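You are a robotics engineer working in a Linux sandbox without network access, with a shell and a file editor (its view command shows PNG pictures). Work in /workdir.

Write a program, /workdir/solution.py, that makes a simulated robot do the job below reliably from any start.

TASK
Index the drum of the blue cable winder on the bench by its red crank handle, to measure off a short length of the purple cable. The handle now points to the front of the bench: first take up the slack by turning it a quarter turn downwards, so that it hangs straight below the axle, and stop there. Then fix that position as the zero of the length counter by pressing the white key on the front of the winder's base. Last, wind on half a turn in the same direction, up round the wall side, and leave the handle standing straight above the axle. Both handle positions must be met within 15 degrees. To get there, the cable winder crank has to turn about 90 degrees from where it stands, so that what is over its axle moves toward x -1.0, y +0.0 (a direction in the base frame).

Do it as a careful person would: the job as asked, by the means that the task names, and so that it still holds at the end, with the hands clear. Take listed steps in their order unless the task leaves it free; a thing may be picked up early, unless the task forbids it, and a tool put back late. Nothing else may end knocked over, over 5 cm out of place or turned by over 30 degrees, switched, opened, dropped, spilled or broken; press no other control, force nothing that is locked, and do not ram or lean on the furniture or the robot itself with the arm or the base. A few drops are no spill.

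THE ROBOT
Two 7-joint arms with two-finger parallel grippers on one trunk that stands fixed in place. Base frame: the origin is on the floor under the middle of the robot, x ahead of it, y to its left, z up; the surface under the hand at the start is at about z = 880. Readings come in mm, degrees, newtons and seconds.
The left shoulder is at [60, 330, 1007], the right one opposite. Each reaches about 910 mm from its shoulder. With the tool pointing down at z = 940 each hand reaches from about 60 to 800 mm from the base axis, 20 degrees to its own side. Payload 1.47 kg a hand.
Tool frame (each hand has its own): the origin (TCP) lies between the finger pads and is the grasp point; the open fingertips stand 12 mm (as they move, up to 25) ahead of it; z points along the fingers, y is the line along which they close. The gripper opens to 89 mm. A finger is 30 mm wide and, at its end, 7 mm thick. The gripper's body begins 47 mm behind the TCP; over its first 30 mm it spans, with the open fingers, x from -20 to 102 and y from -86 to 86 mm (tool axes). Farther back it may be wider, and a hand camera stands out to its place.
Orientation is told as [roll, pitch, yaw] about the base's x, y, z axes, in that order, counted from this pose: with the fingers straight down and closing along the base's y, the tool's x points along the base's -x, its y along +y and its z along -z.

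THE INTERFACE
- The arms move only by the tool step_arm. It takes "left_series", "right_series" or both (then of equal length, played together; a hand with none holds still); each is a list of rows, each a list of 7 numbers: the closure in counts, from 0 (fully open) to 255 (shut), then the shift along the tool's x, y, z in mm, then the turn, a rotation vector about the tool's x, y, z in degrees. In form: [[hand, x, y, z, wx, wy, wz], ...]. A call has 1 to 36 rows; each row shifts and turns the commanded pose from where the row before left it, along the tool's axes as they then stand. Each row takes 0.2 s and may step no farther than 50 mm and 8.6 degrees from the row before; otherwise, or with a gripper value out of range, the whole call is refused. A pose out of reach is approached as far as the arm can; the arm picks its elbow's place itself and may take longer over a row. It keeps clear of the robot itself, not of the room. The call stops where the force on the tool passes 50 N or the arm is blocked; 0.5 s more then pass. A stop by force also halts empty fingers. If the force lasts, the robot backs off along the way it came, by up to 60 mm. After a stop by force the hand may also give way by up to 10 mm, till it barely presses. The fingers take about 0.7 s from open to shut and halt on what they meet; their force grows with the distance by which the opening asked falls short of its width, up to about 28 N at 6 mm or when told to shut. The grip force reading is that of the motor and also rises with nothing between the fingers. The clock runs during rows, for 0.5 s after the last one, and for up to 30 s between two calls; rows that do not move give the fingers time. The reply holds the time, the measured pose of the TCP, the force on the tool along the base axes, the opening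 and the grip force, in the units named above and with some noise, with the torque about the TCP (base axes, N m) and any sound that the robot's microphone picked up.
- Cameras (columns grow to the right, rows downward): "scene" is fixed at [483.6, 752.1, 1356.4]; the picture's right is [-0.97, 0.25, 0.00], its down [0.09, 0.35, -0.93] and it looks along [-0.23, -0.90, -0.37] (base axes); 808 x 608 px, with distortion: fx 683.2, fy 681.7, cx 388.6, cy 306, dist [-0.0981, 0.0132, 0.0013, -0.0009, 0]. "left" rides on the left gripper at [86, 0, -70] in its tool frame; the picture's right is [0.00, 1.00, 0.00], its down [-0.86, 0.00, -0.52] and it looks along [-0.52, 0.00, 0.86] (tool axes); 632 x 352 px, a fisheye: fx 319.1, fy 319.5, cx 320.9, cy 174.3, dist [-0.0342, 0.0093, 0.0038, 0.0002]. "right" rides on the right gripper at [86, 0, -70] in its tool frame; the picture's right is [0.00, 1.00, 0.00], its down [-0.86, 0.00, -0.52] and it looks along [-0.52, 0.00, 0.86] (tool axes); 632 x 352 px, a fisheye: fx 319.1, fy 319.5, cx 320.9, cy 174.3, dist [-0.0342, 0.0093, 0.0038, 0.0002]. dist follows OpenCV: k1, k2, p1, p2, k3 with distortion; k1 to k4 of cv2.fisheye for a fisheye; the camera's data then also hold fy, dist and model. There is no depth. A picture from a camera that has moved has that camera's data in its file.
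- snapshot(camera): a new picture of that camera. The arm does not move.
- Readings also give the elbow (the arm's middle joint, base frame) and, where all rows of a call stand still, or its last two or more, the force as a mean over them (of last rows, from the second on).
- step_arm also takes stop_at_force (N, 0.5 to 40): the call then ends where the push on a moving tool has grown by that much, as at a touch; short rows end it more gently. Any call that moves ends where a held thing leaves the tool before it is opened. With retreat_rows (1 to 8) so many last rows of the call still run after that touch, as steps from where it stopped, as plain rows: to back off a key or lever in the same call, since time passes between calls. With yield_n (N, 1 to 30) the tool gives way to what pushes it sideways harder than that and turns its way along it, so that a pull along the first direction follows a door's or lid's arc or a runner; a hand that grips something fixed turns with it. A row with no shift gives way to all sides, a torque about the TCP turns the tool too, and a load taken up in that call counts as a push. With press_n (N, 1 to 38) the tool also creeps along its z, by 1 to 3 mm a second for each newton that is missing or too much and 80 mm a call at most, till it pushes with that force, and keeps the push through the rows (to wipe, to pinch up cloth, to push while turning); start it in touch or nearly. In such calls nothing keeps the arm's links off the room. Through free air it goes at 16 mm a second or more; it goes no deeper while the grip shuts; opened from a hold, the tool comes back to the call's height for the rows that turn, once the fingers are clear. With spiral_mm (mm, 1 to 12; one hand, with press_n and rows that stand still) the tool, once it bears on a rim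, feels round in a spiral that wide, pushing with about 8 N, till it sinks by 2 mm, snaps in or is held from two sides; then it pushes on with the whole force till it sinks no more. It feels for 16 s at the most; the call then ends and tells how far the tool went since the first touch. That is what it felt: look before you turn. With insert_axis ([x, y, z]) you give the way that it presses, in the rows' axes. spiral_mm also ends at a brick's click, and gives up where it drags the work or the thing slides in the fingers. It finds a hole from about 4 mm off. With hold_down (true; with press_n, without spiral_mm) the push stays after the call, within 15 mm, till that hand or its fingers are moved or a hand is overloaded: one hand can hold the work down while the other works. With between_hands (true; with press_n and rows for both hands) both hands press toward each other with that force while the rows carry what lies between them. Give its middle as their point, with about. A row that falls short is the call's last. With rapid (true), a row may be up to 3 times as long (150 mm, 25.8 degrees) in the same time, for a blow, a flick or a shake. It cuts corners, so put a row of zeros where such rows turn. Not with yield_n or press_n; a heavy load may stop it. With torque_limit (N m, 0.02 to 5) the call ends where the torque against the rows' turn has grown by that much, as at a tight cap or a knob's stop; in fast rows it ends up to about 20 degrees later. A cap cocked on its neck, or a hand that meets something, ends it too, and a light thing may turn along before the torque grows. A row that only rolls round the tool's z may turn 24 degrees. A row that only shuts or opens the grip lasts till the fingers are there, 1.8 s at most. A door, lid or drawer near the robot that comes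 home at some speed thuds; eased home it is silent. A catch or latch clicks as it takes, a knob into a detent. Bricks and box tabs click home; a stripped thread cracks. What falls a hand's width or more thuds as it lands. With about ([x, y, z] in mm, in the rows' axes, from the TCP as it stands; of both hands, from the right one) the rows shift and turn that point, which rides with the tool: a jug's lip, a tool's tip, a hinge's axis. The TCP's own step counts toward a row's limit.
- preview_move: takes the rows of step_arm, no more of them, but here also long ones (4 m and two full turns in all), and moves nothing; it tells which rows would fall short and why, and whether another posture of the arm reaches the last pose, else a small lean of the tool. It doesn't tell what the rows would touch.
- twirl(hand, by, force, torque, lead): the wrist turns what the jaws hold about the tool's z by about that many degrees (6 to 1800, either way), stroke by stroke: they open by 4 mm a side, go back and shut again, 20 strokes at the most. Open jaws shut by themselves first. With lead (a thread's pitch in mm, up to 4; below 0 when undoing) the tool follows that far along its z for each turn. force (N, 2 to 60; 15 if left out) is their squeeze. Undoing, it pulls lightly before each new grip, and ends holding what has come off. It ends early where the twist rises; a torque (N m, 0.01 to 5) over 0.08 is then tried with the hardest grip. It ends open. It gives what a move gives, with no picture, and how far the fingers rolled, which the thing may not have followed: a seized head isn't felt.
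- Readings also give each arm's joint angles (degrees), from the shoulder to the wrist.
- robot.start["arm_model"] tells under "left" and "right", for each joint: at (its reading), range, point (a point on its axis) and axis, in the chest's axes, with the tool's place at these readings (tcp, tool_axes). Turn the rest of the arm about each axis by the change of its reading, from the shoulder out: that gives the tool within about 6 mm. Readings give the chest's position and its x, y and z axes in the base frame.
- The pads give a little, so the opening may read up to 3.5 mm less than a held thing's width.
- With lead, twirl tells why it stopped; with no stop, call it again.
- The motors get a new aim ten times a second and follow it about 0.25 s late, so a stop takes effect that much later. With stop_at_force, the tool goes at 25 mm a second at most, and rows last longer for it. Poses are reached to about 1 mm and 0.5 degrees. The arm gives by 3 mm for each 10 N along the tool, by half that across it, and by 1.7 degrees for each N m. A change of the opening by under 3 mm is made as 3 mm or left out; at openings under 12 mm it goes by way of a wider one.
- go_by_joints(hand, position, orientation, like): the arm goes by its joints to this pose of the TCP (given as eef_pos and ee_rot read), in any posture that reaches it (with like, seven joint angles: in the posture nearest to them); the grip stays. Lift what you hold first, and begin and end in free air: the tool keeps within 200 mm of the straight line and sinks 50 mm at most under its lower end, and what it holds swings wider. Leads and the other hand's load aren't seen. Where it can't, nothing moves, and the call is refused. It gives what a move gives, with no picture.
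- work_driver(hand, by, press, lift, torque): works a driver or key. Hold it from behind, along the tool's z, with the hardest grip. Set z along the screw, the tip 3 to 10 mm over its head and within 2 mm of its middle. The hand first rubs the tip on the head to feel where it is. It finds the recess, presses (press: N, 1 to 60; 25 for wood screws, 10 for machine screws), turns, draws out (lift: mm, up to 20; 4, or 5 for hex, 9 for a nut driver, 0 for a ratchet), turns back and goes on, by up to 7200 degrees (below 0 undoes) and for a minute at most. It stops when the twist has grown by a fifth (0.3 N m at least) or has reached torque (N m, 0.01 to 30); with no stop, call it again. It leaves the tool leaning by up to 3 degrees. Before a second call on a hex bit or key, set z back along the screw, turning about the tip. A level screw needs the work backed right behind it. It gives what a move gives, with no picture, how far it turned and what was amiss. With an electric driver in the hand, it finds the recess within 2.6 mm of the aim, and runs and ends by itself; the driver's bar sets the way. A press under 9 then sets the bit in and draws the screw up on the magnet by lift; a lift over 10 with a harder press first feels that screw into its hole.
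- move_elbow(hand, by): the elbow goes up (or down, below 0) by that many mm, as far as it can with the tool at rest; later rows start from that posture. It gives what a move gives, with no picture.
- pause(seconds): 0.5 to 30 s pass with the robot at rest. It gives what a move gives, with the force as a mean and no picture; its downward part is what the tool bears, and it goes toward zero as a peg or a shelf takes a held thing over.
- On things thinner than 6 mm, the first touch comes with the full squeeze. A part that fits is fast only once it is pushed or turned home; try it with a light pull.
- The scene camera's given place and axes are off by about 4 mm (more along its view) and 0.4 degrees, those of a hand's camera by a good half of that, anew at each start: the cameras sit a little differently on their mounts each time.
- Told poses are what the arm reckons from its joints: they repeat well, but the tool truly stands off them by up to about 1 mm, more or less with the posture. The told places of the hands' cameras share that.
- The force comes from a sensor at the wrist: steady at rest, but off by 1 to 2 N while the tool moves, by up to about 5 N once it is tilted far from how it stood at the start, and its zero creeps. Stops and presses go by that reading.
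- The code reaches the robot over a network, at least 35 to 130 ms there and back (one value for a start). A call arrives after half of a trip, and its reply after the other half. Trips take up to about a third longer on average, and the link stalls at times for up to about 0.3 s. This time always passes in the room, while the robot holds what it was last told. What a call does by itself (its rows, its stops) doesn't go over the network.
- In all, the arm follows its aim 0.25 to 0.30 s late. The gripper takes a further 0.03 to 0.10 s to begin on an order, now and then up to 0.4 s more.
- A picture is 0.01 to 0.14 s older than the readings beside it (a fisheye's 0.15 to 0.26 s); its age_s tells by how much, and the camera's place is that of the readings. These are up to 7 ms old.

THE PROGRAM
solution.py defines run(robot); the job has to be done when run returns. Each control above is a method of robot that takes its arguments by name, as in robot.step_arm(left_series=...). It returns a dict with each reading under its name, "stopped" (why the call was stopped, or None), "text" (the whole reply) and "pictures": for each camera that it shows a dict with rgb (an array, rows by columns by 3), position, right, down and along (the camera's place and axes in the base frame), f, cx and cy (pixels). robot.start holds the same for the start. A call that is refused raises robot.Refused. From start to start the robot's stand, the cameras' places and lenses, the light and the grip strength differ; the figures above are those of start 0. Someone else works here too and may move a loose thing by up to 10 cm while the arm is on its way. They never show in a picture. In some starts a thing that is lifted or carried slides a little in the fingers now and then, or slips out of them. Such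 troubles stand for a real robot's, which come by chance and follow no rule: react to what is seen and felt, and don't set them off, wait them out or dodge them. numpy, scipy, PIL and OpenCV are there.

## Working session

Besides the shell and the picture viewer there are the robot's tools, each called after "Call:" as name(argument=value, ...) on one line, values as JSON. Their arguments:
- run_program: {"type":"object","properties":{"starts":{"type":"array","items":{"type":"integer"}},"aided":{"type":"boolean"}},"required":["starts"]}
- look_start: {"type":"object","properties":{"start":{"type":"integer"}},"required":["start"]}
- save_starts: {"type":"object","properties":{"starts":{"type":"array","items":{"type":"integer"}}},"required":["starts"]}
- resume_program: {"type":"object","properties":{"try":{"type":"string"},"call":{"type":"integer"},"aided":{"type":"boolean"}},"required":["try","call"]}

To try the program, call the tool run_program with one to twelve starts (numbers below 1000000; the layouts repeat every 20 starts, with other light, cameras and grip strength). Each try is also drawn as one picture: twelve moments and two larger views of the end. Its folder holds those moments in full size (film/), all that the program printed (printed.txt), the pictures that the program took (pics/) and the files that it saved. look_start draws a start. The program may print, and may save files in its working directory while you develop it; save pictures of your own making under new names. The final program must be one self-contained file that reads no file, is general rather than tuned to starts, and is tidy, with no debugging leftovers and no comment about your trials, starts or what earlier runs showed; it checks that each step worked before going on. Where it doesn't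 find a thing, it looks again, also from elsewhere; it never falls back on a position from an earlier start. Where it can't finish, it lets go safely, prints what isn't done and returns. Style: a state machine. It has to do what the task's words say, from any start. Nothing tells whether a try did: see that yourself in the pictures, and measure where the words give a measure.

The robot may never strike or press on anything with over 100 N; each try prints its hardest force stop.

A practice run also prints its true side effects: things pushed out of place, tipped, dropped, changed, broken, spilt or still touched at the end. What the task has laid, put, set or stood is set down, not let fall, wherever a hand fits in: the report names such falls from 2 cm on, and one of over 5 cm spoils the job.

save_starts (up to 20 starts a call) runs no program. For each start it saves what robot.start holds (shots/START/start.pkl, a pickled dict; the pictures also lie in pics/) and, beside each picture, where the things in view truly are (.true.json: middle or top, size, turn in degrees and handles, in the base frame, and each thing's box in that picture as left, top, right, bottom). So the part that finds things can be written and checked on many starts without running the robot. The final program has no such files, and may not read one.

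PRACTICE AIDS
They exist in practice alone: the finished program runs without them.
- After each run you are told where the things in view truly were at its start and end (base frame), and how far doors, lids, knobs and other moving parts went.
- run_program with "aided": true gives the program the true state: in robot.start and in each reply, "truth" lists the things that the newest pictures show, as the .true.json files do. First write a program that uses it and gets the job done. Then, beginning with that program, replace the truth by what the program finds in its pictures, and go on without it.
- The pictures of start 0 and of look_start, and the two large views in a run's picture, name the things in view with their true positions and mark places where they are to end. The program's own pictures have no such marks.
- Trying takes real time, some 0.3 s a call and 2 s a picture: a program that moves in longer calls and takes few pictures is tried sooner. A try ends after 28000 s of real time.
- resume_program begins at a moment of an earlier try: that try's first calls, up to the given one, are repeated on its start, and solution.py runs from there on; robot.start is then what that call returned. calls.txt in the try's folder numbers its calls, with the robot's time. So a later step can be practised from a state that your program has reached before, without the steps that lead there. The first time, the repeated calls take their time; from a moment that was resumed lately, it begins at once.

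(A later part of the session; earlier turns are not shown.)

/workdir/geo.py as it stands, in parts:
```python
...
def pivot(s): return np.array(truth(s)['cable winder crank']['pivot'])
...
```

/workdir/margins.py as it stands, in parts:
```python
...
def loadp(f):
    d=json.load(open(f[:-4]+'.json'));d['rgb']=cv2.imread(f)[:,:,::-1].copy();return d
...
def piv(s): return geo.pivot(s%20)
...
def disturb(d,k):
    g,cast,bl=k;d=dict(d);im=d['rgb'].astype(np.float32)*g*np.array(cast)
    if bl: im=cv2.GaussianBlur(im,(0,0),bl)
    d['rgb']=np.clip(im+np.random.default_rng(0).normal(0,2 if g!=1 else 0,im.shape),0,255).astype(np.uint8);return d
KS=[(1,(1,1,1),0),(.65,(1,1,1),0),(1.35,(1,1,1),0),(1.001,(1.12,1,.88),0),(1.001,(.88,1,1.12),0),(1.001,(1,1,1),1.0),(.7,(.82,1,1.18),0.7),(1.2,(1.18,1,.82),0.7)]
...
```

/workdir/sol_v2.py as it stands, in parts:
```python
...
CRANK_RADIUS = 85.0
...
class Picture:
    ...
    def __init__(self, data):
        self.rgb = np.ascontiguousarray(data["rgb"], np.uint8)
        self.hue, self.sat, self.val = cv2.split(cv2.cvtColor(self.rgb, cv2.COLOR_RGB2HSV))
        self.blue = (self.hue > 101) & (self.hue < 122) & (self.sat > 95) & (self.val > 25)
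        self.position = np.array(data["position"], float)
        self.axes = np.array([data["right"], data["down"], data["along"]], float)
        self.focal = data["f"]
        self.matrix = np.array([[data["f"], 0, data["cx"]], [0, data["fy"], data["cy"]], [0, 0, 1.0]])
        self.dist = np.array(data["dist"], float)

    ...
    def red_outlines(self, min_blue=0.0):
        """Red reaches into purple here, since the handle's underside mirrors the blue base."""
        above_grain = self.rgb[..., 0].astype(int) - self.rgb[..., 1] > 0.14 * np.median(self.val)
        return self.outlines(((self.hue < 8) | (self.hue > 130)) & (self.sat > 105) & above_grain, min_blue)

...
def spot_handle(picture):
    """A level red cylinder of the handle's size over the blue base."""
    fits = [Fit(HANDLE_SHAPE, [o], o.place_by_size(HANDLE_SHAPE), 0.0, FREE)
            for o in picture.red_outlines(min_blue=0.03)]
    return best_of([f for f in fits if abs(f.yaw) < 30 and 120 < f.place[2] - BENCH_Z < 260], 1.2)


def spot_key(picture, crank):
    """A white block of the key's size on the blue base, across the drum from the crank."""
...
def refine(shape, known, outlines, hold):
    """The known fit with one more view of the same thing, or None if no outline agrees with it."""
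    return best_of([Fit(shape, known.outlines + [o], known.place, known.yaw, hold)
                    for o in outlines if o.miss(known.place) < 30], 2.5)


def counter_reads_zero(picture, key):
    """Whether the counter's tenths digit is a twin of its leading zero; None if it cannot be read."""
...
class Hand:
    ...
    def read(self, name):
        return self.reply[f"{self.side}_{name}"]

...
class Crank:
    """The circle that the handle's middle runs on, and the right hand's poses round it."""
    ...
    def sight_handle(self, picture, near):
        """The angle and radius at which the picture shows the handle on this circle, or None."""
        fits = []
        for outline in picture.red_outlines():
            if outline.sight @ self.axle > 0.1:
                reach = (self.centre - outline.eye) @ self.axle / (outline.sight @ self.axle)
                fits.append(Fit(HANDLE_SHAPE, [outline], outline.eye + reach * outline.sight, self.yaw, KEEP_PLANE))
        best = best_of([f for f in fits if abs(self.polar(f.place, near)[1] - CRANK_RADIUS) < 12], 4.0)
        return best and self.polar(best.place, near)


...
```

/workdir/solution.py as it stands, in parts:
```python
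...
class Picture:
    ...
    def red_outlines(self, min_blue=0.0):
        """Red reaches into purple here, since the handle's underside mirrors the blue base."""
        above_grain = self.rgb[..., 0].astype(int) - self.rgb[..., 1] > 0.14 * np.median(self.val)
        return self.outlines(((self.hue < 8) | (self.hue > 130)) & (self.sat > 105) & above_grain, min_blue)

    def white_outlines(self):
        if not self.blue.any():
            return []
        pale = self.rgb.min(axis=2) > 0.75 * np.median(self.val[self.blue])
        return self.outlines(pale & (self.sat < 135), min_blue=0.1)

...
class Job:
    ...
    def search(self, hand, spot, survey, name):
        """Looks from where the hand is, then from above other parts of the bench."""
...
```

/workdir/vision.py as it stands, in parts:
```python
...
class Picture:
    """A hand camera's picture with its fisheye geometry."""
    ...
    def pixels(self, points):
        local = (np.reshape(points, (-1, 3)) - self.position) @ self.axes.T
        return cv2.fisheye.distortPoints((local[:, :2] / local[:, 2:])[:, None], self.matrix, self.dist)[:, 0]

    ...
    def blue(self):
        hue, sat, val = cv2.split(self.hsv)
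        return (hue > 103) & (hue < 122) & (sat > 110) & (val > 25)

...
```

```bash
cd /workdir && cat margins.py; for s in 200 201 202 203 204 205 206 207 208 209 210 211; do echo "== $s"; python margins.py runs/010_start$s; done 2>&1 | cut -c1-220
```

```text
import sys,glob,json,re,cv2,numpy as np
import sol_v2 as S, geo
from sol_v2 import *
def loadp(f):
    d=json.load(open(f[:-4]+'.json'));d['rgb']=cv2.imread(f)[:,:,::-1].copy();return d
PIV={0:[500,80],1:[550,30],2:[500,-20],3:[500,30]}
def piv(s): return geo.pivot(s%20)
def CK(p):
    class H: place=p+[-85,-140,0];yaw=0
    return Crank(H)
def disturb(d,k):
    g,cast,bl=k;d=dict(d);im=d['rgb'].astype(np.float32)*g*np.array(cast)
    if bl: im=cv2.GaussianBlur(im,(0,0),bl)
    d['rgb']=np.clip(im+np.random.default_rng(0).normal(0,2 if g!=1 else 0,im.shape),0,255).astype(np.uint8);return d
KS=[(1,(1,1,1),0),(.65,(1,1,1),0),(1.35,(1,1,1),0),(1.001,(1.12,1,.88),0),(1.001,(.88,1,1.12),0),(1.001,(1,1,1),1.0),(.7,(.82,1,1.18),0.7),(1.2,(1.18,1,.82),0.7)]
orig=cv2.matchTemplate;last=[0]
def mt(*a):
    r=orig(*a);last[0]=r.max();return r
cv2.matchTemplate=mt
LB=[0];ob=S.best_of
def bo(*a):
    LB[0]=ob(*a);return LB[0]
S.best_of=bo
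if __name__=='__main__':
  for run in sys.argv[1:]:
    s=int(re.search(r'start(\d+)',run)[1]);p=piv(s)
    R=[loadp(f) for f in sorted(glob.glob(run+'/pics/*right.png'))][1:];R=R[:3]+R[-5:];L=[loadp(f) for f in sorted(glob.glob(run+'/pics/*left.png'))][1:]
    for k in KS:
        r=[Picture(disturb(d,k)) for d in R];l=[Picture(disturb(d,k)) for d in L];o=[]
        h=spot_handle(r[0])
        for P in r[1:4]:
            o.append('%.2f'%h.misfit if h else 'X')
            if h: h=refine(HANDLE_SHAPE,h,P.red_outlines(),FREE)
        if h:
            c=Crank(h);o.append('%.2f %s y%.1f'%(h.misfit,np.round(c.centre-p-[0,-140,0]),h.yaw))
            for P,a in zip(r[4:],(90,180,180,360)):
                v=c.sight_handle(P,a);o.append('(%.0f,%.0f,%.1f)'%(*v,LB[0].misfit) if v else 'X')
        h=spot_key(l[0],CK(p));o.append('|')
        for P in l[1:4]:
            o.append('%.2f'%h.misfit if h else 'X')
            if h: h=refine(KEY_SHAPE,h,P.white_outlines(),KEEP_YAW)
        if h:
            o.append('%.2f %s'%(h.misfit,np.round(h.place-p-[-55,120,-157])))
            for P in l[3:5]: last[0]=0;o.append(str(counter_reads_zero(P,h))+'%.2f'%last[0])
        print(s,KS.index(k),' '.join(o))
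== 200
200 0 0.35 0.68 0.71 1.29 [-2. -3. -2.] y0.9 (90,84,1.0) (182,84,0.8) (182,83,1.1) (362,89,1.2) | 0.17 0.29 0.33 0.80 [-3. -0. -1.] False0.40 True0.98
200 1 0.36 0.72 0.75 1.57 [-2. -1. -2.] y2.0 X (182,83,1.5) (182,83,1.9) (362,88,2.5) | 0.17 0.32 0.35 0.81 [-2. -1. -2.] False0.39 True0.98
200 2 0.34 0.68 0.73 1.36 [-2. -2. -2.] y1.1 (90,84,1.4) (182,83,0.9) (182,83,1.2) (362,89,1.6) | 0.17 0.29 0.34 0.80 [-3. -0. -1.] False0.36 True0.98
200 3 0.40 0.64 0.75 1.71 [-2. -1. -2.] y2.1 (89,85,3.2) (182,82,1.8) (182,82,2.0) (362,88,2.3) | 0.25 0.30 0.34 0.75 [-3. -0. -0.] False0.39 True0.98
200 4 0.40 0.82 0.86 1.28 [-2. -2. -2.] y1.2 (90,84,1.1) (182,83,0.9) (182,83,1.0) (362,89,1.7) | 0.22 0.39 0.44 0.92 [-2. -1. -3.] False0.39 True0.98
200 5 0.39 0.68 0.71 1.53 [-2. -1. -1.] y1.7 (90,84,2.4) (182,83,1.2) (182,83,1.5) (362,88,2.2) | 0.35 0.37 0.38 0.77 [-3. -0. -0.] False0.39 True0.98
200 6 0.41 0.89 0.90 1.26 [-2. -2. -2.] y1.3 (90,84,1.5) (182,83,1.0) (182,84,1.0) (362,89,1.6) | 0.32 0.61 0.67 1.04 [-1. -1. -3.] False0.39 True0.98
200 7 X X X | X X X
== 201
201 0 0.28 0.42 0.57 0.64 [-1. -2. -1.] y0.2 (90,85,0.8) (181,85,1.1) (181,85,1.3) (360,88,0.9) | 0.22 0.36 0.38 0.46 [ 4. -1. -2.] False0.36 True0.99
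201 1 0.40 0.48 0.58 0.80 [-1. -2. -0.] y0.6 (90,85,1.7) (181,85,0.8) (181,85,0.8) (360,87,0.8) | 0.22 0.35 0.38 0.46 [ 4. -1. -2.] False0.38 True0.99
201 2 0.32 0.44 0.59 0.68 [-1. -2. -1.] y0.3 (90,85,0.9) (181,85,0.9) (181,85,1.1) (361,88,0.9) | 0.21 0.39 0.41 0.49 [ 4. -1. -2.] False0.35 True0.99
201 3 0.42 0.46 0.46 0.78 [-1. -2. -0.] y0.5 (90,85,1.3) (181,85,0.5) (181,85,0.7) (360,87,0.6) | 0.21 0.43 0.42 0.49 [ 3. -1.  0.] False0.38 True0.98
201 4 0.34 0.49 0.68 0.75 [-1. -3. -1.] y0.1 (90,85,1.0) (181,85,1.1) (181,86,1.4) (361,88,1.0) | 0.22 0.30 0.41 0.52 [ 5. -2. -4.] False0.37 True0.99
201 5 0.41 0.52 0.62 0.85 [-1. -2. -0.] y0.6 (90,85,1.1) (181,85,0.8) (181,85,1.2) (360,87,0.8) | 0.29 0.44 0.43 0.52 [ 3. -1. -0.] False0.35 True0.98
201 6 0.38 0.54 0.75 0.94 [-1. -2. -1.] y0.4 (90,85,1.1) (181,85,1.2) (181,85,1.4) (360,88,1.0) | 0.36 0.40 0.61 0.63 [ 6. -2. -5.] False0.33 True0.99
201 7 0.35 0.45 0.44 0.71 [-1. -2. -0.] y0.6 (90,85,1.1) (181,85,0.7) (181,85,0.7) (360,87,0.8) | 0.35 0.55 0.52 0.57 [ 2. -1.  2.] False0.37 True0.99
== 202
202 0 0.42 0.52 0.47 1.28 [-1. -2.  2.] y-0.2 (90,85,0.6) (178,89,1.9) (178,89,1.9) (359,85,1.6) | 0.25 0.49 0.47 0.62 [ 3. -2. -2.] False0.37 True0.99
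202 1 0.50 0.50 0.46 1.40 [-2. -1.  3.] y0.7 (90,86,0.8) (178,89,1.1) (178,89,1.2) (359,83,1.3) | 0.25 0.44 0.45 0.62 [ 3. -2. -1.] False0.37 True0.98
202 2 0.42 0.50 0.44 1.23 [-1. -2.  2.] y-0.0 (90,85,0.5) (178,89,1.5) (178,88,1.7) (359,85,1.5) | 0.25 0.44 0.45 0.63 [ 3. -2. -1.] False0.34 True0.99
202 3 0.41 0.44 0.40 1.24 [-1. -1.  2.] y0.2 (90,85,0.7) (178,88,1.1) (178,88,1.2) (359,84,1.3) | 0.27 0.48 0.45 0.65 [ 3. -2. -1.] False0.37 True0.99
202 4 0.45 0.63 0.59 1.47 [-1. -2.  2.] y-0.3 (90,85,0.5) (178,89,2.1) (178,89,2.1) (359,85,1.8) | 0.17 0.56 0.54 0.64 [ 4. -2. -4.] False0.35 True0.99
202 5 0.47 0.51 0.49 1.28 [-1. -1.  2.] y0.1 (90,85,0.8) (178,89,1.5) (178,88,1.6) (359,84,1.3) | 0.26 0.48 0.44 0.66 [ 3. -2. -1.] False0.34 True0.99
202 6 0.52 0.68 0.63 1.60 [-1. -2.  2.] y-0.4 (90,85,0.7) (179,89,2.1) (178,89,2.2) (359,85,1.8) | 0.18 0.68 0.69 0.71 [ 5. -3. -6.] False0.33 True0.99
202 7 0.46 0.53 0.48 1.14 [-1. -1.  2.] y0.3 (90,86,0.6) (178,88,1.0) (178,88,1.3) (359,84,1.2) | 0.24 0.53 0.49 0.80 [ 2. -1.  2.] False0.36 True0.99
== 203
203 0 0.35 0.38 0.47 0.69 [-0. -3.  0.] y0.2 (90,85,0.8) (179,85,1.7) (179,85,1.4) (360,86,0.9) | 0.26 0.34 0.36 0.50 [ 0.  1. -4.] False0.39 True0.99
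203 1 0.42 0.42 0.49 0.78 [-0. -3.  0.] y0.3 (90,85,1.3) (179,85,1.2) (179,85,1.1) (360,86,0.9) | 0.26 0.38 0.38 0.48 [ 0.  1. -4.] False0.39 True0.98
203 2 0.41 0.40 0.49 0.73 [-0. -3.  1.] y0.3 (90,85,1.0) (179,85,1.4) (179,85,1.3) (360,86,1.0) | 0.26 0.37 0.37 0.49 [ 0.  1. -4.] False0.34 True0.99
203 3 0.40 0.47 0.48 0.79 [-0. -3.  0.] y0.4 (90,85,1.3) (179,85,1.0) (179,85,0.8) (359,86,0.9) | 0.28 0.37 0.39 0.49 [ 0.  1. -3.] False0.40 True0.98
203 4 0.47 0.58 0.68 0.87 [-0. -3.  0.] y0.2 (90,85,0.9) (179,85,1.9) (179,86,1.6) (359,86,1.2) | 0.25 0.38 0.45 0.56 [ 1.  1. -5.] False0.39 True0.98
203 5 0.43 0.45 0.52 0.84 [-0. -2.  1.] y0.5 (90,85,1.1) (179,85,1.6) (179,85,1.3) (360,85,1.0) | 0.29 0.35 0.36 0.47 [ 0.  1. -3.] False0.37 True0.98
203 6 0.54 0.65 0.81 1.08 [-0. -3.  0.] y0.3 (90,85,0.9) (179,86,1.8) (179,86,1.5) (359,86,1.2) | 0.34 0.61 0.62 0.74 [ 2.  0. -7.] False0.37 True0.99
203 7 0.46 0.49 0.52 0.88 [-0. -3.  1.] y0.4 (90,85,1.3) (179,85,0.9) (179,85,0.9) (359,85,1.0) | 0.31 0.44 0.44 0.51 [-1.  1. -1.] False0.35 True0.98
== 204
204 0 0.37 0.51 0.58 1.04 [-5. -4. -0.] y-0.6 (90,86,0.6) (181,89,2.2) (181,89,2.3) (360,94,2.2) | 0.24 0.57 0.55 0.94 [ 1. -1.  1.] False0.38 True0.99
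204 1 0.38 0.48 0.51 1.01 [-4. -3. -0.] y-0.2 (90,86,1.1) (180,88,1.7) (181,89,1.7) (361,94,1.0) | 0.27 0.59 0.56 0.94 [ 1. -1.  1.] False0.38 True0.99
204 2 0.38 0.51 0.53 1.02 [-5. -4. -0.] y-0.8 (90,86,0.6) (181,89,2.1) (181,89,2.1) (360,94,2.3) | 0.30 0.55 0.53 0.94 [ 1. -1.  0.] False0.33 True0.98
204 3 0.40 0.42 0.47 0.99 [-5. -3. -0.] y-0.2 (90,86,1.1) (180,89,1.6) (181,89,1.6) (361,93,1.0) | 0.26 0.53 0.51 0.90 [ 0. -0.  2.] False0.38 True0.99
204 4 0.48 0.64 0.72 1.25 [-5. -4. -0.] y-0.7 (90,86,0.6) (181,89,2.5) (181,89,2.1) (360,94,2.5) | 0.20 0.62 0.62 0.92 [ 2. -1. -1.] False0.37 True0.99
204 5 0.39 0.51 0.56 1.06 [-5. -3. -0.] y-0.0 (90,86,0.7) (180,88,2.0) (181,89,1.9) (361,93,1.6) | 0.34 0.52 0.47 0.88 [ 1. -1.  1.] False0.36 True0.99
204 6 0.57 0.73 0.78 1.33 [-5. -4. -0.] y-0.8 (90,86,0.7) (181,89,2.7) (181,89,2.4) (360,94,2.5) | 0.28 0.71 0.78 0.93 [ 3. -1. -2.] False0.35 True0.99
204 7 0.39 0.46 0.48 0.96 [-5. -4. -0.] y-0.2 (90,86,1.0) (180,89,1.6) (181,89,1.5) (361,93,1.7) | 0.35 0.53 0.51 1.00 [-0. -0.  4.] False0.36 True0.99
== 205
205 0 0.37 0.53 0.60 0.89 [ 1. -6. -0.] y-0.8 (90,86,0.6) (181,84,2.3) (181,84,2.0) (361,88,1.9) | 0.27 0.37 0.37 0.81 [-2.  3. -0.] False0.38 True0.98
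205 1 0.40 0.59 0.63 1.45 [ 0. -4.  1.] y0.6 (91,86,1.1) (181,85,1.3) (181,85,1.3) (361,86,0.8) | 0.27 0.40 0.41 0.79 [-1.  3. -1.] False0.36 True0.98
205 2 0.37 0.53 0.59 0.92 [ 1. -5. -0.] y-0.7 (90,86,0.7) (181,84,2.0) (181,84,1.9) (361,88,1.8) | 0.27 0.37 0.38 0.81 [-2.  3. -0.] False0.36 True0.98
205 3 0.34 0.39 0.42 1.04 [ 1. -5.  1.] y-0.1 (91,87,1.2) (181,84,1.3) (181,84,1.4) (361,87,1.1) | 0.41 0.45 0.52 0.80 [-3.  3.  2.] False0.36 True0.97
205 4 0.43 0.67 0.68 1.01 [ 1. -6. -0.] y-0.8 (90,86,0.6) (181,84,2.3) (181,84,2.1) (361,88,2.1) | 0.34 0.42 0.49 0.84 [-1.  2. -2.] False0.36 True0.98
205 5 0.46 0.61 0.64 0.94 [ 1. -5. -0.] y-0.3 (90,86,0.9) (181,83,1.7) (181,84,1.8) (361,88,1.0) | 0.25 0.47 0.47 0.81 [-2.  3. -0.] False0.38 True0.97
205 6 0.49 0.74 0.77 1.09 [ 1. -5. -0.] y-0.6 (90,86,0.8) (181,84,2.5) (182,84,2.2) (361,88,1.9) | 0.33 0.47 0.63 1.03 [ 1.  2. -5.] False0.34 True0.97
205 7 0.39 0.41 0.42 0.97 [ 1. -5. -0.] y-0.5 (90,87,1.2) (181,84,1.4) (181,84,1.4) (361,87,1.5) | 0.39 0.54 0.66 0.81 [-5.  4.  6.] False0.37 True0.97
== 206
206 0 0.46 0.53 0.55 0.79 [-1. -4. -0.] y-0.5 (90,86,0.6) (181,86,1.9) (181,86,1.9) (359,89,1.7) | 0.43 0.57 0.54 0.65 [ 3. -4. -1.] False0.37 True0.99
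206 1 0.51 0.53 0.53 0.78 [-1. -3. -0.] y-0.3 (90,86,0.8) (181,86,1.6) (181,86,1.5) (359,89,1.5) | 0.41 0.57 0.54 0.66 [ 3. -4. -1.] False0.37 True0.99
206 2 0.46 0.54 0.56 0.78 [-1. -3. -0.] y-0.5 (90,86,0.6) (181,86,1.8) (181,86,1.7) (359,89,1.6) | 0.41 0.56 0.49 0.63 [ 3. -3. -1.] False0.34 True0.98
206 3 0.35 0.41 0.41 0.71 [-1. -3. -0.] y-0.3 (90,86,0.8) (181,86,1.5) (181,86,1.3) (359,89,1.5) | 0.34 0.41 0.50 0.61 [ 3. -4. -0.] False0.36 True0.99
206 4 0.52 0.62 0.68 0.91 [-1. -4. -0.] y-0.5 (90,86,0.7) (181,86,2.2) (181,87,1.9) (359,89,1.9) | 0.30 0.56 0.53 0.66 [ 4. -4. -3.] False0.36 True0.99
206 5 0.46 0.54 0.55 0.80 [-1. -3. -0.] y-0.0 (90,86,0.9) (181,86,1.7) (181,86,1.6) (359,88,1.3) | 0.33 0.45 0.47 0.64 [ 2. -3. -0.] False0.36 True0.99
206 6 0.48 0.63 0.71 1.07 [-1. -4. -0.] y-0.5 (90,86,0.8) (181,87,2.3) (181,87,2.0) (359,89,1.9) | 0.30 0.67 0.64 0.75 [ 5. -4. -4.] False0.34 True0.99
206 7 0.37 0.44 0.42 0.74 [-1. -3. -0.] y-0.0 (90,86,1.0) (181,86,1.3) (181,86,1.1) (359,88,1.2) | 0.50 0.47 0.50 0.65 [ 1. -3.  3.] False0.35 True0.99
== 207
207 0 0.38 0.58 0.55 0.74 [0. 1. 1.] y0.9 (90,85,0.9) (179,84,0.7) (179,84,0.7) (359,83,1.4) | 0.24 0.48 0.48 0.63 [ 4. -0. -2.] False0.34 True0.99
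207 1 0.42 0.59 0.55 0.90 [0. 1. 1.] y1.1 (90,85,1.2) (179,84,0.7) (179,84,0.8) (359,82,2.1) | 0.24 0.45 0.46 0.62 [ 4. -0. -2.] False0.32 True0.99
207 2 0.42 0.59 0.55 0.77 [0. 1. 1.] y0.9 (90,85,0.9) (179,84,0.6) (179,84,0.6) (359,83,1.6) | 0.24 0.45 0.46 0.63 [ 4. -0. -2.] False0.27 True0.98
207 3 0.41 0.56 0.53 0.87 [0. 1. 2.] y1.1 (90,85,1.3) (179,84,0.7) (179,84,0.7) (359,82,1.8) | 0.28 0.50 0.52 0.62 [ 4. -0. -1.] False0.33 True0.99
207 4 0.45 0.76 0.70 0.83 [1. 1. 1.] y0.9 (90,85,0.9) (179,84,0.7) (179,84,0.8) (359,83,1.4) | 0.25 0.64 0.68 0.82 [ 5. -0. -3.] False0.32 True0.99
207 5 0.45 0.58 0.55 0.83 [0. 1. 1.] y1.1 (90,85,1.2) (179,84,0.7) (179,84,0.7) (359,82,1.9) | 0.27 0.50 0.52 0.62 [ 4. -0. -2.] False0.30 True0.99
207 6 0.40 0.72 0.72 0.86 [1. 1. 1.] y0.9 (90,85,0.9) (179,84,1.0) (179,84,0.7) (359,82,1.5) | 0.30 0.65 0.75 0.90 [ 6. -1. -4.] False0.30 True0.99
207 7 0.33 0.53 0.51 0.88 [0. 1. 1.] y1.1 (90,85,1.6) (179,84,0.7) (179,84,0.7) (359,82,1.9) | 0.28 0.51 0.59 0.62 [3. 0. 1.] False0.31 True0.99
== 208
208 0 0.47 0.47 0.46 0.82 [ 0. -4.  0.] y-0.5 (90,86,0.9) (181,86,1.7) (181,86,1.7) (360,86,1.3) | 0.26 0.40 0.39 0.58 [ 3. -2. -1.] False0.39 True0.98
208 1 0.53 0.53 0.48 0.96 [ 0. -3.  1.] y-0.3 (90,86,1.1) (181,86,1.4) (180,86,1.4) (360,86,0.9) | 0.26 0.35 0.38 0.58 [ 4. -3. -1.] False0.40 True0.98
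208 2 0.48 0.48 0.47 0.86 [ 0. -3.  0.] y-0.5 (90,86,1.0) (181,86,1.6) (181,86,1.6) (360,86,1.3) | 0.26 0.35 0.37 0.58 [ 3. -2. -1.] False0.36 True0.98
208 3 0.36 0.39 0.42 0.86 [ 0. -4.  0.] y-0.8 (90,86,1.2) (181,86,1.3) (180,86,1.3) (360,87,1.2) | 0.28 0.38 0.39 0.52 [ 3. -2.  0.] False0.40 True0.98
208 4 0.48 0.46 0.58 0.90 [ 0. -4.  0.] y-0.5 (90,86,0.8) (181,86,1.9) (181,86,2.1) (360,86,1.4) | 0.29 0.41 0.41 0.62 [ 4. -3. -3.] False0.40 True0.98
208 5 0.51 0.48 0.49 0.90 [ 0. -3.  0.] y-0.2 (90,86,1.2) (181,86,1.5) (180,86,1.5) (360,86,1.0) | 0.33 0.36 0.41 0.52 [ 2. -2.  1.] False0.37 True0.98
208 6 0.46 0.47 0.60 1.03 [ 0. -4.  0.] y-0.6 (90,86,1.0) (181,86,2.0) (181,86,2.2) (360,87,1.6) | 0.31 0.54 0.53 0.75 [ 5. -3. -3.] False0.38 True0.98
208 7 0.38 0.37 0.39 0.88 [ 0. -3.  1.] y-0.2 (91,86,1.1) (181,86,1.0) (180,86,1.0) (360,86,1.0) | 0.35 0.42 X
== 209
209 0 0.44 0.63 0.62 1.12 [-2.  1.  2.] y1.7 (90,84,1.1) (179,85,1.2) (179,85,1.3) (361,83,2.2) | 0.19 0.45 0.44 0.50 [-1. -1. -2.] False0.34 True0.99
209 1 0.45 0.63 0.64 1.24 [-2.  2.  2.] y1.9 (90,84,1.3) (179,85,1.6) (179,85,1.8) (361,83,2.7) | 0.29 0.46 0.43 0.50 [-1. -1. -2.] False0.35 True0.99
209 2 0.43 0.59 0.60 1.11 [-2.  1.  1.] y1.7 (90,84,1.1) (179,85,1.1) (179,85,1.3) (360,83,2.4) | 0.26 0.44 0.43 0.49 [-1. -1. -2.] False0.31 True0.98
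209 3 0.37 0.58 0.58 1.33 [-2.  2.  2.] y1.9 (90,84,1.2) (179,85,1.7) (179,85,1.7) (360,83,2.9) | 0.20 0.43 0.39 0.47 [-1. -1. -2.] False0.35 True0.99
209 4 0.39 0.75 0.78 1.19 [-2.  1.  1.] y1.5 (90,84,1.1) (179,85,1.0) (179,85,1.1) (360,83,2.1) | 0.22 0.63 0.63 0.67 [ 1. -1. -5.] False0.33 True0.99
209 5 0.48 0.61 0.60 1.20 [-2.  2.  1.] y1.8 (90,84,1.3) (179,85,1.4) (179,85,1.3) (360,83,2.7) | 0.24 0.43 0.41 0.48 [-1. -1. -1.] False0.34 True0.99
209 6 0.46 0.78 0.84 1.17 [-2.  1.  1.] y1.6 (90,84,1.1) (179,85,1.1) (179,85,1.2) (360,83,2.1) | 0.22 0.76 0.75 0.77 [ 2. -2. -6.] False0.31 True0.99
209 7 0.37 0.53 0.48 1.30 [-2.  2.  2.] y1.8 (90,84,1.5) (179,85,1.9) (179,85,1.8) (360,83,2.9) | 0.33 0.47 0.47 0.58 [-3. -0.  2.] False0.32 True0.99
== 210
210 0 0.44 0.58 0.70 1.07 [-3. -1.  1.] y0.6 (90,84,1.2) (180,86,1.3) (179,86,1.6) (360,87,0.9) | 0.24 0.38 0.43 0.50 [ 4. -2. -3.] False0.37 True0.99
210 1 0.46 0.63 0.68 1.30 [-3.  0.  1.] y1.2 (90,85,2.0) (180,86,0.9) (179,86,0.8) (360,87,1.8) | 0.26 0.38 0.45 0.51 [ 4. -3. -3.] False0.37 True0.99
210 2 0.46 0.63 0.70 1.10 [-3. -0.  1.] y0.7 (90,84,1.3) (180,86,0.8) (179,86,1.0) (361,87,1.0) | 0.25 0.37 0.43 0.50 [ 4. -2. -3.] False0.32 True0.99
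210 3 0.43 0.64 0.67 1.10 [-3. -0.  1.] y0.9 (90,84,1.5) (180,86,0.7) (179,86,0.8) (360,87,1.2) | 0.23 0.37 0.41 0.44 [ 3. -2. -2.] False0.36 True0.99
210 4 0.45 0.68 0.86 1.23 [-3. -0.  1.] y0.7 (90,84,1.2) (180,87,1.4) (179,87,1.5) (360,87,1.1) | 0.27 0.53 0.56 0.59 [ 5. -3. -5.] False0.36 True0.99
210 5 0.46 0.65 0.76 1.20 [-3.  0.  1.] y1.2 (90,84,1.4) (180,86,0.8) (179,86,0.8) (361,87,1.3) | 0.28 0.37 0.39 0.44 [ 3. -2. -2.] False0.33 True0.98
210 6 0.44 0.70 0.87 1.26 [-3. -0.  1.] y1.0 (90,84,1.3) (180,86,1.2) (179,86,1.7) (361,87,1.3) | 0.28 0.58 0.74 0.73 [ 5. -3. -6.] False0.32 True0.99
210 7 0.43 0.64 0.67 1.11 [-3.  0.  1.] y1.1 (90,84,1.6) (180,86,0.5) (179,86,0.7) (360,87,1.5) | 0.36 0.55 0.49 0.53 [ 2. -2.  1.] False0.35 True0.99
== 211
211 0 0.32 0.46 0.57 0.64 [-1. -3. -1.] y0.2 (90,85,0.8) (180,84,1.3) (180,84,1.1) (361,88,0.8) | 0.25 0.37 0.38 0.51 [ 1. -2. -2.] False0.39 True0.99
211 1 0.40 0.51 0.60 1.06 [-1. -2. -1.] y0.7 (90,85,1.9) (180,84,0.9) (180,84,0.9) (361,87,0.8) | 0.25 0.41 0.40 0.50 [ 1. -2. -2.] False0.39 True0.99
211 2 0.30 0.47 0.58 0.61 [-1. -3. -1.] y0.1 (90,85,0.9) (180,84,1.2) (180,84,1.0) (361,88,0.9) | 0.25 0.41 0.41 0.53 [ 1. -2. -2.] False0.35 True0.99
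211 3 0.24 0.48 0.55 0.80 [-1. -3. -1.] y0.0 (90,85,1.3) (180,85,0.7) (180,85,0.8) (361,88,0.7) | 0.26 0.45 0.42 0.51 [ 0. -2. -0.] False0.38 True0.99
211 4 0.43 0.51 0.65 0.75 [-1. -3. -1.] y0.4 (90,85,0.7) (180,84,1.3) (180,85,1.1) (361,88,0.9) | 0.35 0.58 0.54 0.58 [ 2. -2. -4.] False0.37 True0.99
211 5 0.37 0.50 0.59 0.81 [-1. -3. -1.] y0.5 (90,85,1.2) (180,84,1.0) (180,84,0.9) (361,88,0.9) | 0.26 0.37 0.39 0.51 [-0. -2. -0.] False0.36 True0.99
211 6 0.39 0.54 0.72 0.86 [-1. -3. -1.] y0.3 (90,85,1.1) (180,85,1.5) (180,85,1.3) (361,88,1.0) | 0.33 0.58 0.60 0.62 [ 3. -2. -4.] False0.36 True0.99
211 7 0.38 0.57 0.59 0.84 [-1. -3. -1.] y0.4 (90,85,1.3) (180,84,0.8) (180,84,0.8) (361,88,0.8) | 0.32 0.54 0.61 0.96 [-2. -1.  4.] False0.36 True0.99
```

```bash
cd /workdir && cat > hsvstat.py <<'EOF'
import glob,re,numpy as np,cv2
from margins import *
rows=[]
for run in sorted(glob.glob('runs/010_start*')):
    s=int(re.search(r'start(\d+)',run)[1]);p=piv(s)
    R=[loadp(f) for f in sorted(glob.glob(run+'/pics/*right.png'))][1:];L=[loadp(f) for f in sorted(glob.glob(run+'/pics/*left.png'))][1:]
    for k in (KS[0],KS[7]):
        o=[]
        def at(P,pt):
            u,v=np.round(P.pixels(np.array(pt,float))[0]).astype(int)
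            if not(2<u<629 and 2<v<349): return '-'
            c=P.rgb[v-1:v+2,u-1:u+2].reshape(-1,3).mean(0).astype(np.uint8)
            return '%s'%cv2.cvtColor(c[None,None],cv2.COLOR_RGB2HSV)[0,0]
        P=Picture(disturb(R[0],k));o+=['R handle',at(P,p+[-85,-140,10]),'base',at(P,p+[-60,-100,-167]),'blue%.3f'%P.blue.mean(),'red',len(P.red_outlines()),len(P.red_outlines(.03))]
        P=Picture(disturb(L[2],k));o+=['| L key',at(P,p+[-62,120,-157]),'base',at(P,p+[-55,85,-167]),'blue%.3f'%P.blue.mean(),'w',len(P.white_outlines())]
        print(s,KS.index(k),*o)
EOF
python hsvstat.py
```

```text
200 0 R handle [  3 224 204] base [108 117 116] blue0.062 red 3 2 | L key [ 16  55 201] base [108 144 103] blue0.100 w 4
200 7 R handle [  3 231 255] base [104  59 113] blue0.002 red 5 0 | L key [ 18 103 252] base [106  92 100] blue0.036 w 0
201 0 R handle [  2 212 170] base [107 155 120] blue0.062 red 2 2 | L key [ 20  30 186] base [107 160 107] blue0.110 w 3
201 7 R handle [  3 226 241] base [104 112 118] blue0.050 red 2 2 | L key [ 17  95 251] base [105 117 105] blue0.085 w 3
202 0 R handle [  2 209 195] base [108 151 142] blue0.071 red 2 2 | L key [ 20  23 198] base [108 159 119] blue0.108 w 3
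202 7 R handle [  3 222 255] base [104 103 138] blue0.055 red 3 2 | L key [ 19  84 255] base [104 119 116] blue0.085 w 4
203 0 R handle [  2 212 196] base [107 148 131] blue0.062 red 3 2 | L key [ 22  29 202] base [108 158 113] blue0.105 w 4
203 7 R handle [  3 222 255] base [103 102 127] blue0.037 red 3 2 | L key [ 21  81 255] base [106 118 112] blue0.082 w 4
204 0 R handle [  1 180 142] base [109 149 130] blue0.072 red 2 2 | L key [ 26  23 242] base [107 158 140] blue0.107 w 3
204 7 R handle [  2 201 197] base [106 102 127] blue0.052 red 3 2 | L key [ 30  44 255] base [104 116 136] blue0.081 w 2
205 0 R handle [  2 206 178] base [108 159 119] blue0.064 red 1 1 | L key [ 23  27 196] base [108 158 108] blue0.105 w 2
205 7 R handle [  2 220 251] base [106 114 116] blue0.052 red 2 2 | L key [ 20  85 255] base [106 118 106] blue0.085 w 6
206 0 R handle [  2 210 197] base [108 155 143] blue0.082 red 2 2 | L key [ 21  26 233] base [108 154 137] blue0.105 w 3
206 7 R handle [  3 221 255] base [106 111 140] blue0.063 red 3 3 | L key [ 28  51 255] base [104 112 134] blue0.076 w 4
207 0 R handle [  2 211 198] base [107 152 144] blue0.073 red 3 2 | L key [ 27  11 240] base [108 158 160] blue0.106 w 4
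207 7 R handle [  3 223 255] base [106 106 144] blue0.054 red 3 2 | L key [ 30  31 255] base [105 112 157] blue0.086 w 5
208 0 R handle [  2 210 206] base [108 145 134] blue0.060 red 3 2 | L key [ 16  37 230] base [109 150 138] blue0.106 w 4
208 7 R handle [  3 219 255] base [105  96 130] blue0.036 red 3 2 | L key [ 25  66 255] base [105 104 135] blue0.055 w 1
209 0 R handle [  2 203 219] base [108 144 142] blue0.057 red 3 2 | L key [ 23  25 236] base [108 155 138] blue0.107 w 3
209 7 R handle [  4 211 255] base [106  94 139] blue0.034 red 3 2 | L key [ 30  50 255] base [105 111 136] blue0.079 w 3
210 0 R handle [  2 210 185] base [108 149 137] blue0.078 red 2 2 | L key [ 19  25 225] base [108 157 143] blue0.109 w 4
210 7 R handle [  2 222 252] base [105 102 133] blue0.053 red 3 2 | L key [ 29  59 255] base [106 115 140] blue0.088 w 3
211 0 R handle [  3 220 154] base [107 147 104] blue0.061 red 2 2 | L key [ 20  43 224] base [108 150 121] blue0.102 w 4
211 7 R handle [  3 230 217] base [104  98 102] blue0.037 red 2 1 | L key [ 29  73 255] base [105 105 119] blue0.052 w 3
```

```bash
cd /workdir && python - <<'EOF'
import glob,cv2,numpy as np
from margins import *
ims=[]
for s,side,i in ((200,'right',0),(200,'left',0),(208,'left',2),(200,'right',4)):
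    f=sorted(glob.glob(f'runs/010_start{s}/pics/*{side}.png'))[1:][i]
    d=loadp(f)
    k=KS[7] if i!=4 else KS[1]
    ims.append(np.hstack([d['rgb'],disturb(d,k)['rgb']]))
cv2.imwrite('view_warm.png',np.vstack(ims)[:,:,::-1])
EOF
```

```text
(no output)
```

View /workdir/view_warm.png

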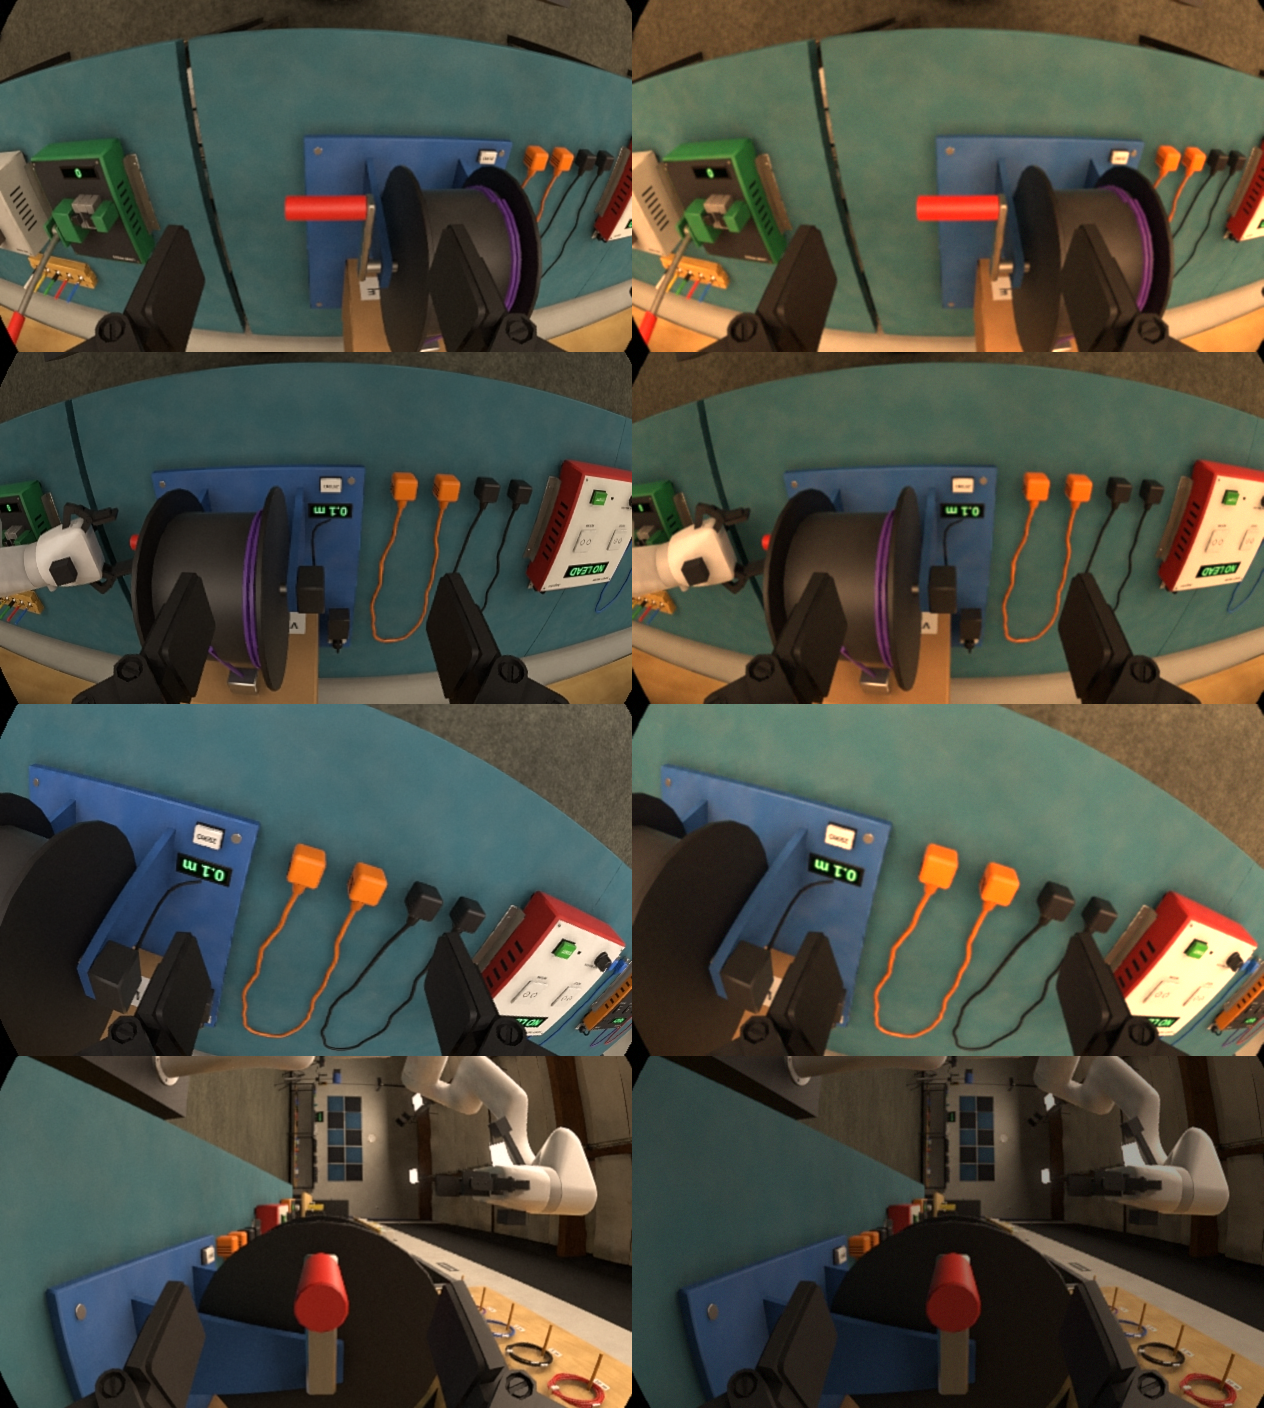

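```bash
cd /workdir && cat first.py; cat > sweep.py <<'EOF'
import sys,glob,json,re,cv2,numpy as np,types
from multiprocessing import Pool
import geo
from margins import loadp,disturb,KS
SRC=open('sol_v2.py').read()
def variant(subs):
    s=SRC
    for a,b in subs:
        assert a in s,a
        s=s.replace(a,b)
    m=types.ModuleType('m');exec(s,m.__dict__);return m
RAD=('- CRANK_RADIUS) < 12]','- CRANK_RADIUS) < 18]')
BLUE=('(self.hue > 101) & (self.hue < 122) & (self.sat > 95)','(self.hue > 100) & (self.hue < 122) & (self.sat > 55)')
RED=lambda t:('((self.hue < 8) | (self.hue > 130)) & (self.sat > 105)','(((self.hue < 8) & (self.sat > %d)) | ((self.hue > 130) & (self.sat > 105)))'%t)
HUE=lambda t:('(self.hue < 8) |','(self.hue < %d) |'%t)
V={'old':[],'blue':[RAD,BLUE],'red125':[RAD,BLUE,RED(125)],'red140':[RAD,BLUE,RED(140)],'hue7':[RAD,BLUE,HUE(7)],'hue6':[RAD,BLUE,HUE(6)]}
def job(a):
    name,run=a;S=variant(V[name])
    s=int(re.search(r'start(\d+)',run)[1]);p=geo.pivot(s%20);out=[]
    R=[loadp(f) for f in sorted(glob.glob(run+'/pics/*right.png'))][1:];R=R[:3]+R[-5:];L=[loadp(f) for f in sorted(glob.glob(run+'/pics/*left.png'))][1:]
    class H: place=p+[-85,-140,0];yaw=0
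    for ki,k in enumerate(KS):
        r=[S.Picture(disturb(d,k)) for d in R];l=[S.Picture(disturb(d,k)) for d in L];f=[];e=[np.nan]*4
        h=S.spot_handle(r[0])
        for P in r[1:4]:
            if h: h=S.refine(S.HANDLE_SHAPE,h,P.red_outlines(),S.FREE)
        if not h: f.append('H')
        else:
            c=S.Crank(h);e[0]=np.linalg.norm(c.centre-p-[0,-140,0]);e[1]=abs(h.yaw);e[3]=h.misfit
            for P,a in zip(r[4:],(90,180,180,360)):
                v=c.sight_handle(P,a)
                if not v or abs(v[0]-a)>4: f.append('S%d'%a)
        h=S.spot_key(l[0],S.Crank(H))
        for P in l[1:4]:
            if h: h=S.refine(S.KEY_SHAPE,h,P.white_outlines(),S.KEEP_YAW)
        if not h: f.append('K')
        else:
            e[2]=np.linalg.norm(h.place-p-[-55,120,-157])
            if [S.counter_reads_zero(P,h) for P in l[3:5]]!=[False,True]: f.append('C')
        out.append((s,ki,f,e))
    return out
if __name__=='__main__':
    runs=sorted(glob.glob('runs/010_start*'))
    with Pool() as P:
        for n in (sys.argv[1:] or V):
            o=sum(P.map(job,[(n,r) for r in runs]),[])
            E=np.array([x[3] for x in o])
            print(n,'mean',np.nanmean(E,0).round(2),'max',np.nanmax(E,0).round(2),[(x[0],x[1],x[2]) for x in o if x[2]],flush=True)
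EOF
nproc; time python sweep.py
```

```text
from margins import *
import pickle,os
for k in KS:
    bad=[];mh=mk=0;eh=ek=0
    for s in sorted(map(int,os.listdir('shots'))):
        d=geo.load(s);p=geo.pivot(s)
        h=spot_handle(Picture(disturb(d['pictures']['right'],k)));q=spot_key(Picture(disturb(d['pictures']['left'],k)),CK(p))
        if not h: bad.append(('h',s))
        else: mh=max(mh,h.misfit);eh=max(eh,np.linalg.norm(h.place-p-[-85,-140,0]))
        if not q: bad.append(('k',s))
        else: mk=max(mk,q.misfit);ek=max(ek,np.linalg.norm(q.place-p-[-55,120,-157]))
    print(k,bad,'%.2f %.0f %.2f %.0f'%(mh,eh,mk,ek))
2
old mean [3.43 0.68 4.11 1.01] max [6.41 2.14 8.93 1.71] [(200, 1, ['S90']), (200, 7, ['H', 'K']), (208, 7, ['K'])]
blue mean [3.42 0.69 4.11 1.02] max [6.41 2.14 9.44 1.71] [(200, 1, ['S90']), (201, 7, ['K']), (208, 7, ['K']), (211, 7, ['K'])]
red125 mean [3.47 0.69 4.11 1.04] max [6.44 2.15 9.44 1.65] [(200, 1, ['S90']), (201, 7, ['K']), (208, 7, ['K']), (211, 7, ['K'])]
red140 mean [3.5  0.67 4.11 1.05] max [6.56 2.17 9.44 1.63] [(201, 7, ['K']), (208, 7, ['K']), (211, 7, ['K'])]
hue7 mean [3.47 0.66 4.11 1.01] max [6.41 1.96 9.44 1.65] [(201, 7, ['K']), (208, 7, ['K']), (211, 7, ['K'])]
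hue6 mean [3.56 0.63 4.11 1.01] max [6.41 1.95 9.44 1.6 ] [(201, 7, ['K']), (208, 7, ['K']), (211, 7, ['K'])]
real	2m5.801s
user	3m50.977s
sys	0m15.337s
```

```bash
cd /workdir && python - <<'EOF'
from sweep import *
S=variant(V['hue7'])
ims=[]
for s in (201,208,211):
    p=geo.pivot(s%20)
    class H: place=p+[-85,-140,0];yaw=0
    L=[loadp(f) for f in sorted(glob.glob(f'runs/010_start{s}/pics/*left.png'))][1:]
    l=[S.Picture(disturb(d,KS[7])) for d in L]
    h=S.spot_key(l[0],S.Crank(H));i=0
    while h and i<3:
        i+=1;h=S.refine(S.KEY_SHAPE,h,l[i].white_outlines(),S.KEEP_YAW)
    P=l[i];print(s,i,np.median(P.val[P.blue]))
    m=(P.rgb.min(2)>0.75*np.median(P.val[P.blue]))&(P.sat<135)
    ims.append(np.hstack([P.rgb,np.dstack([m*255,m*255,P.blue*255]).astype(np.uint8)]))
cv2.imwrite('view_mask.png',np.vstack(ims)[:,:,::-1])
EOF
```

```text
201 0 86.0
208 0 104.0
211 0 105.0
```

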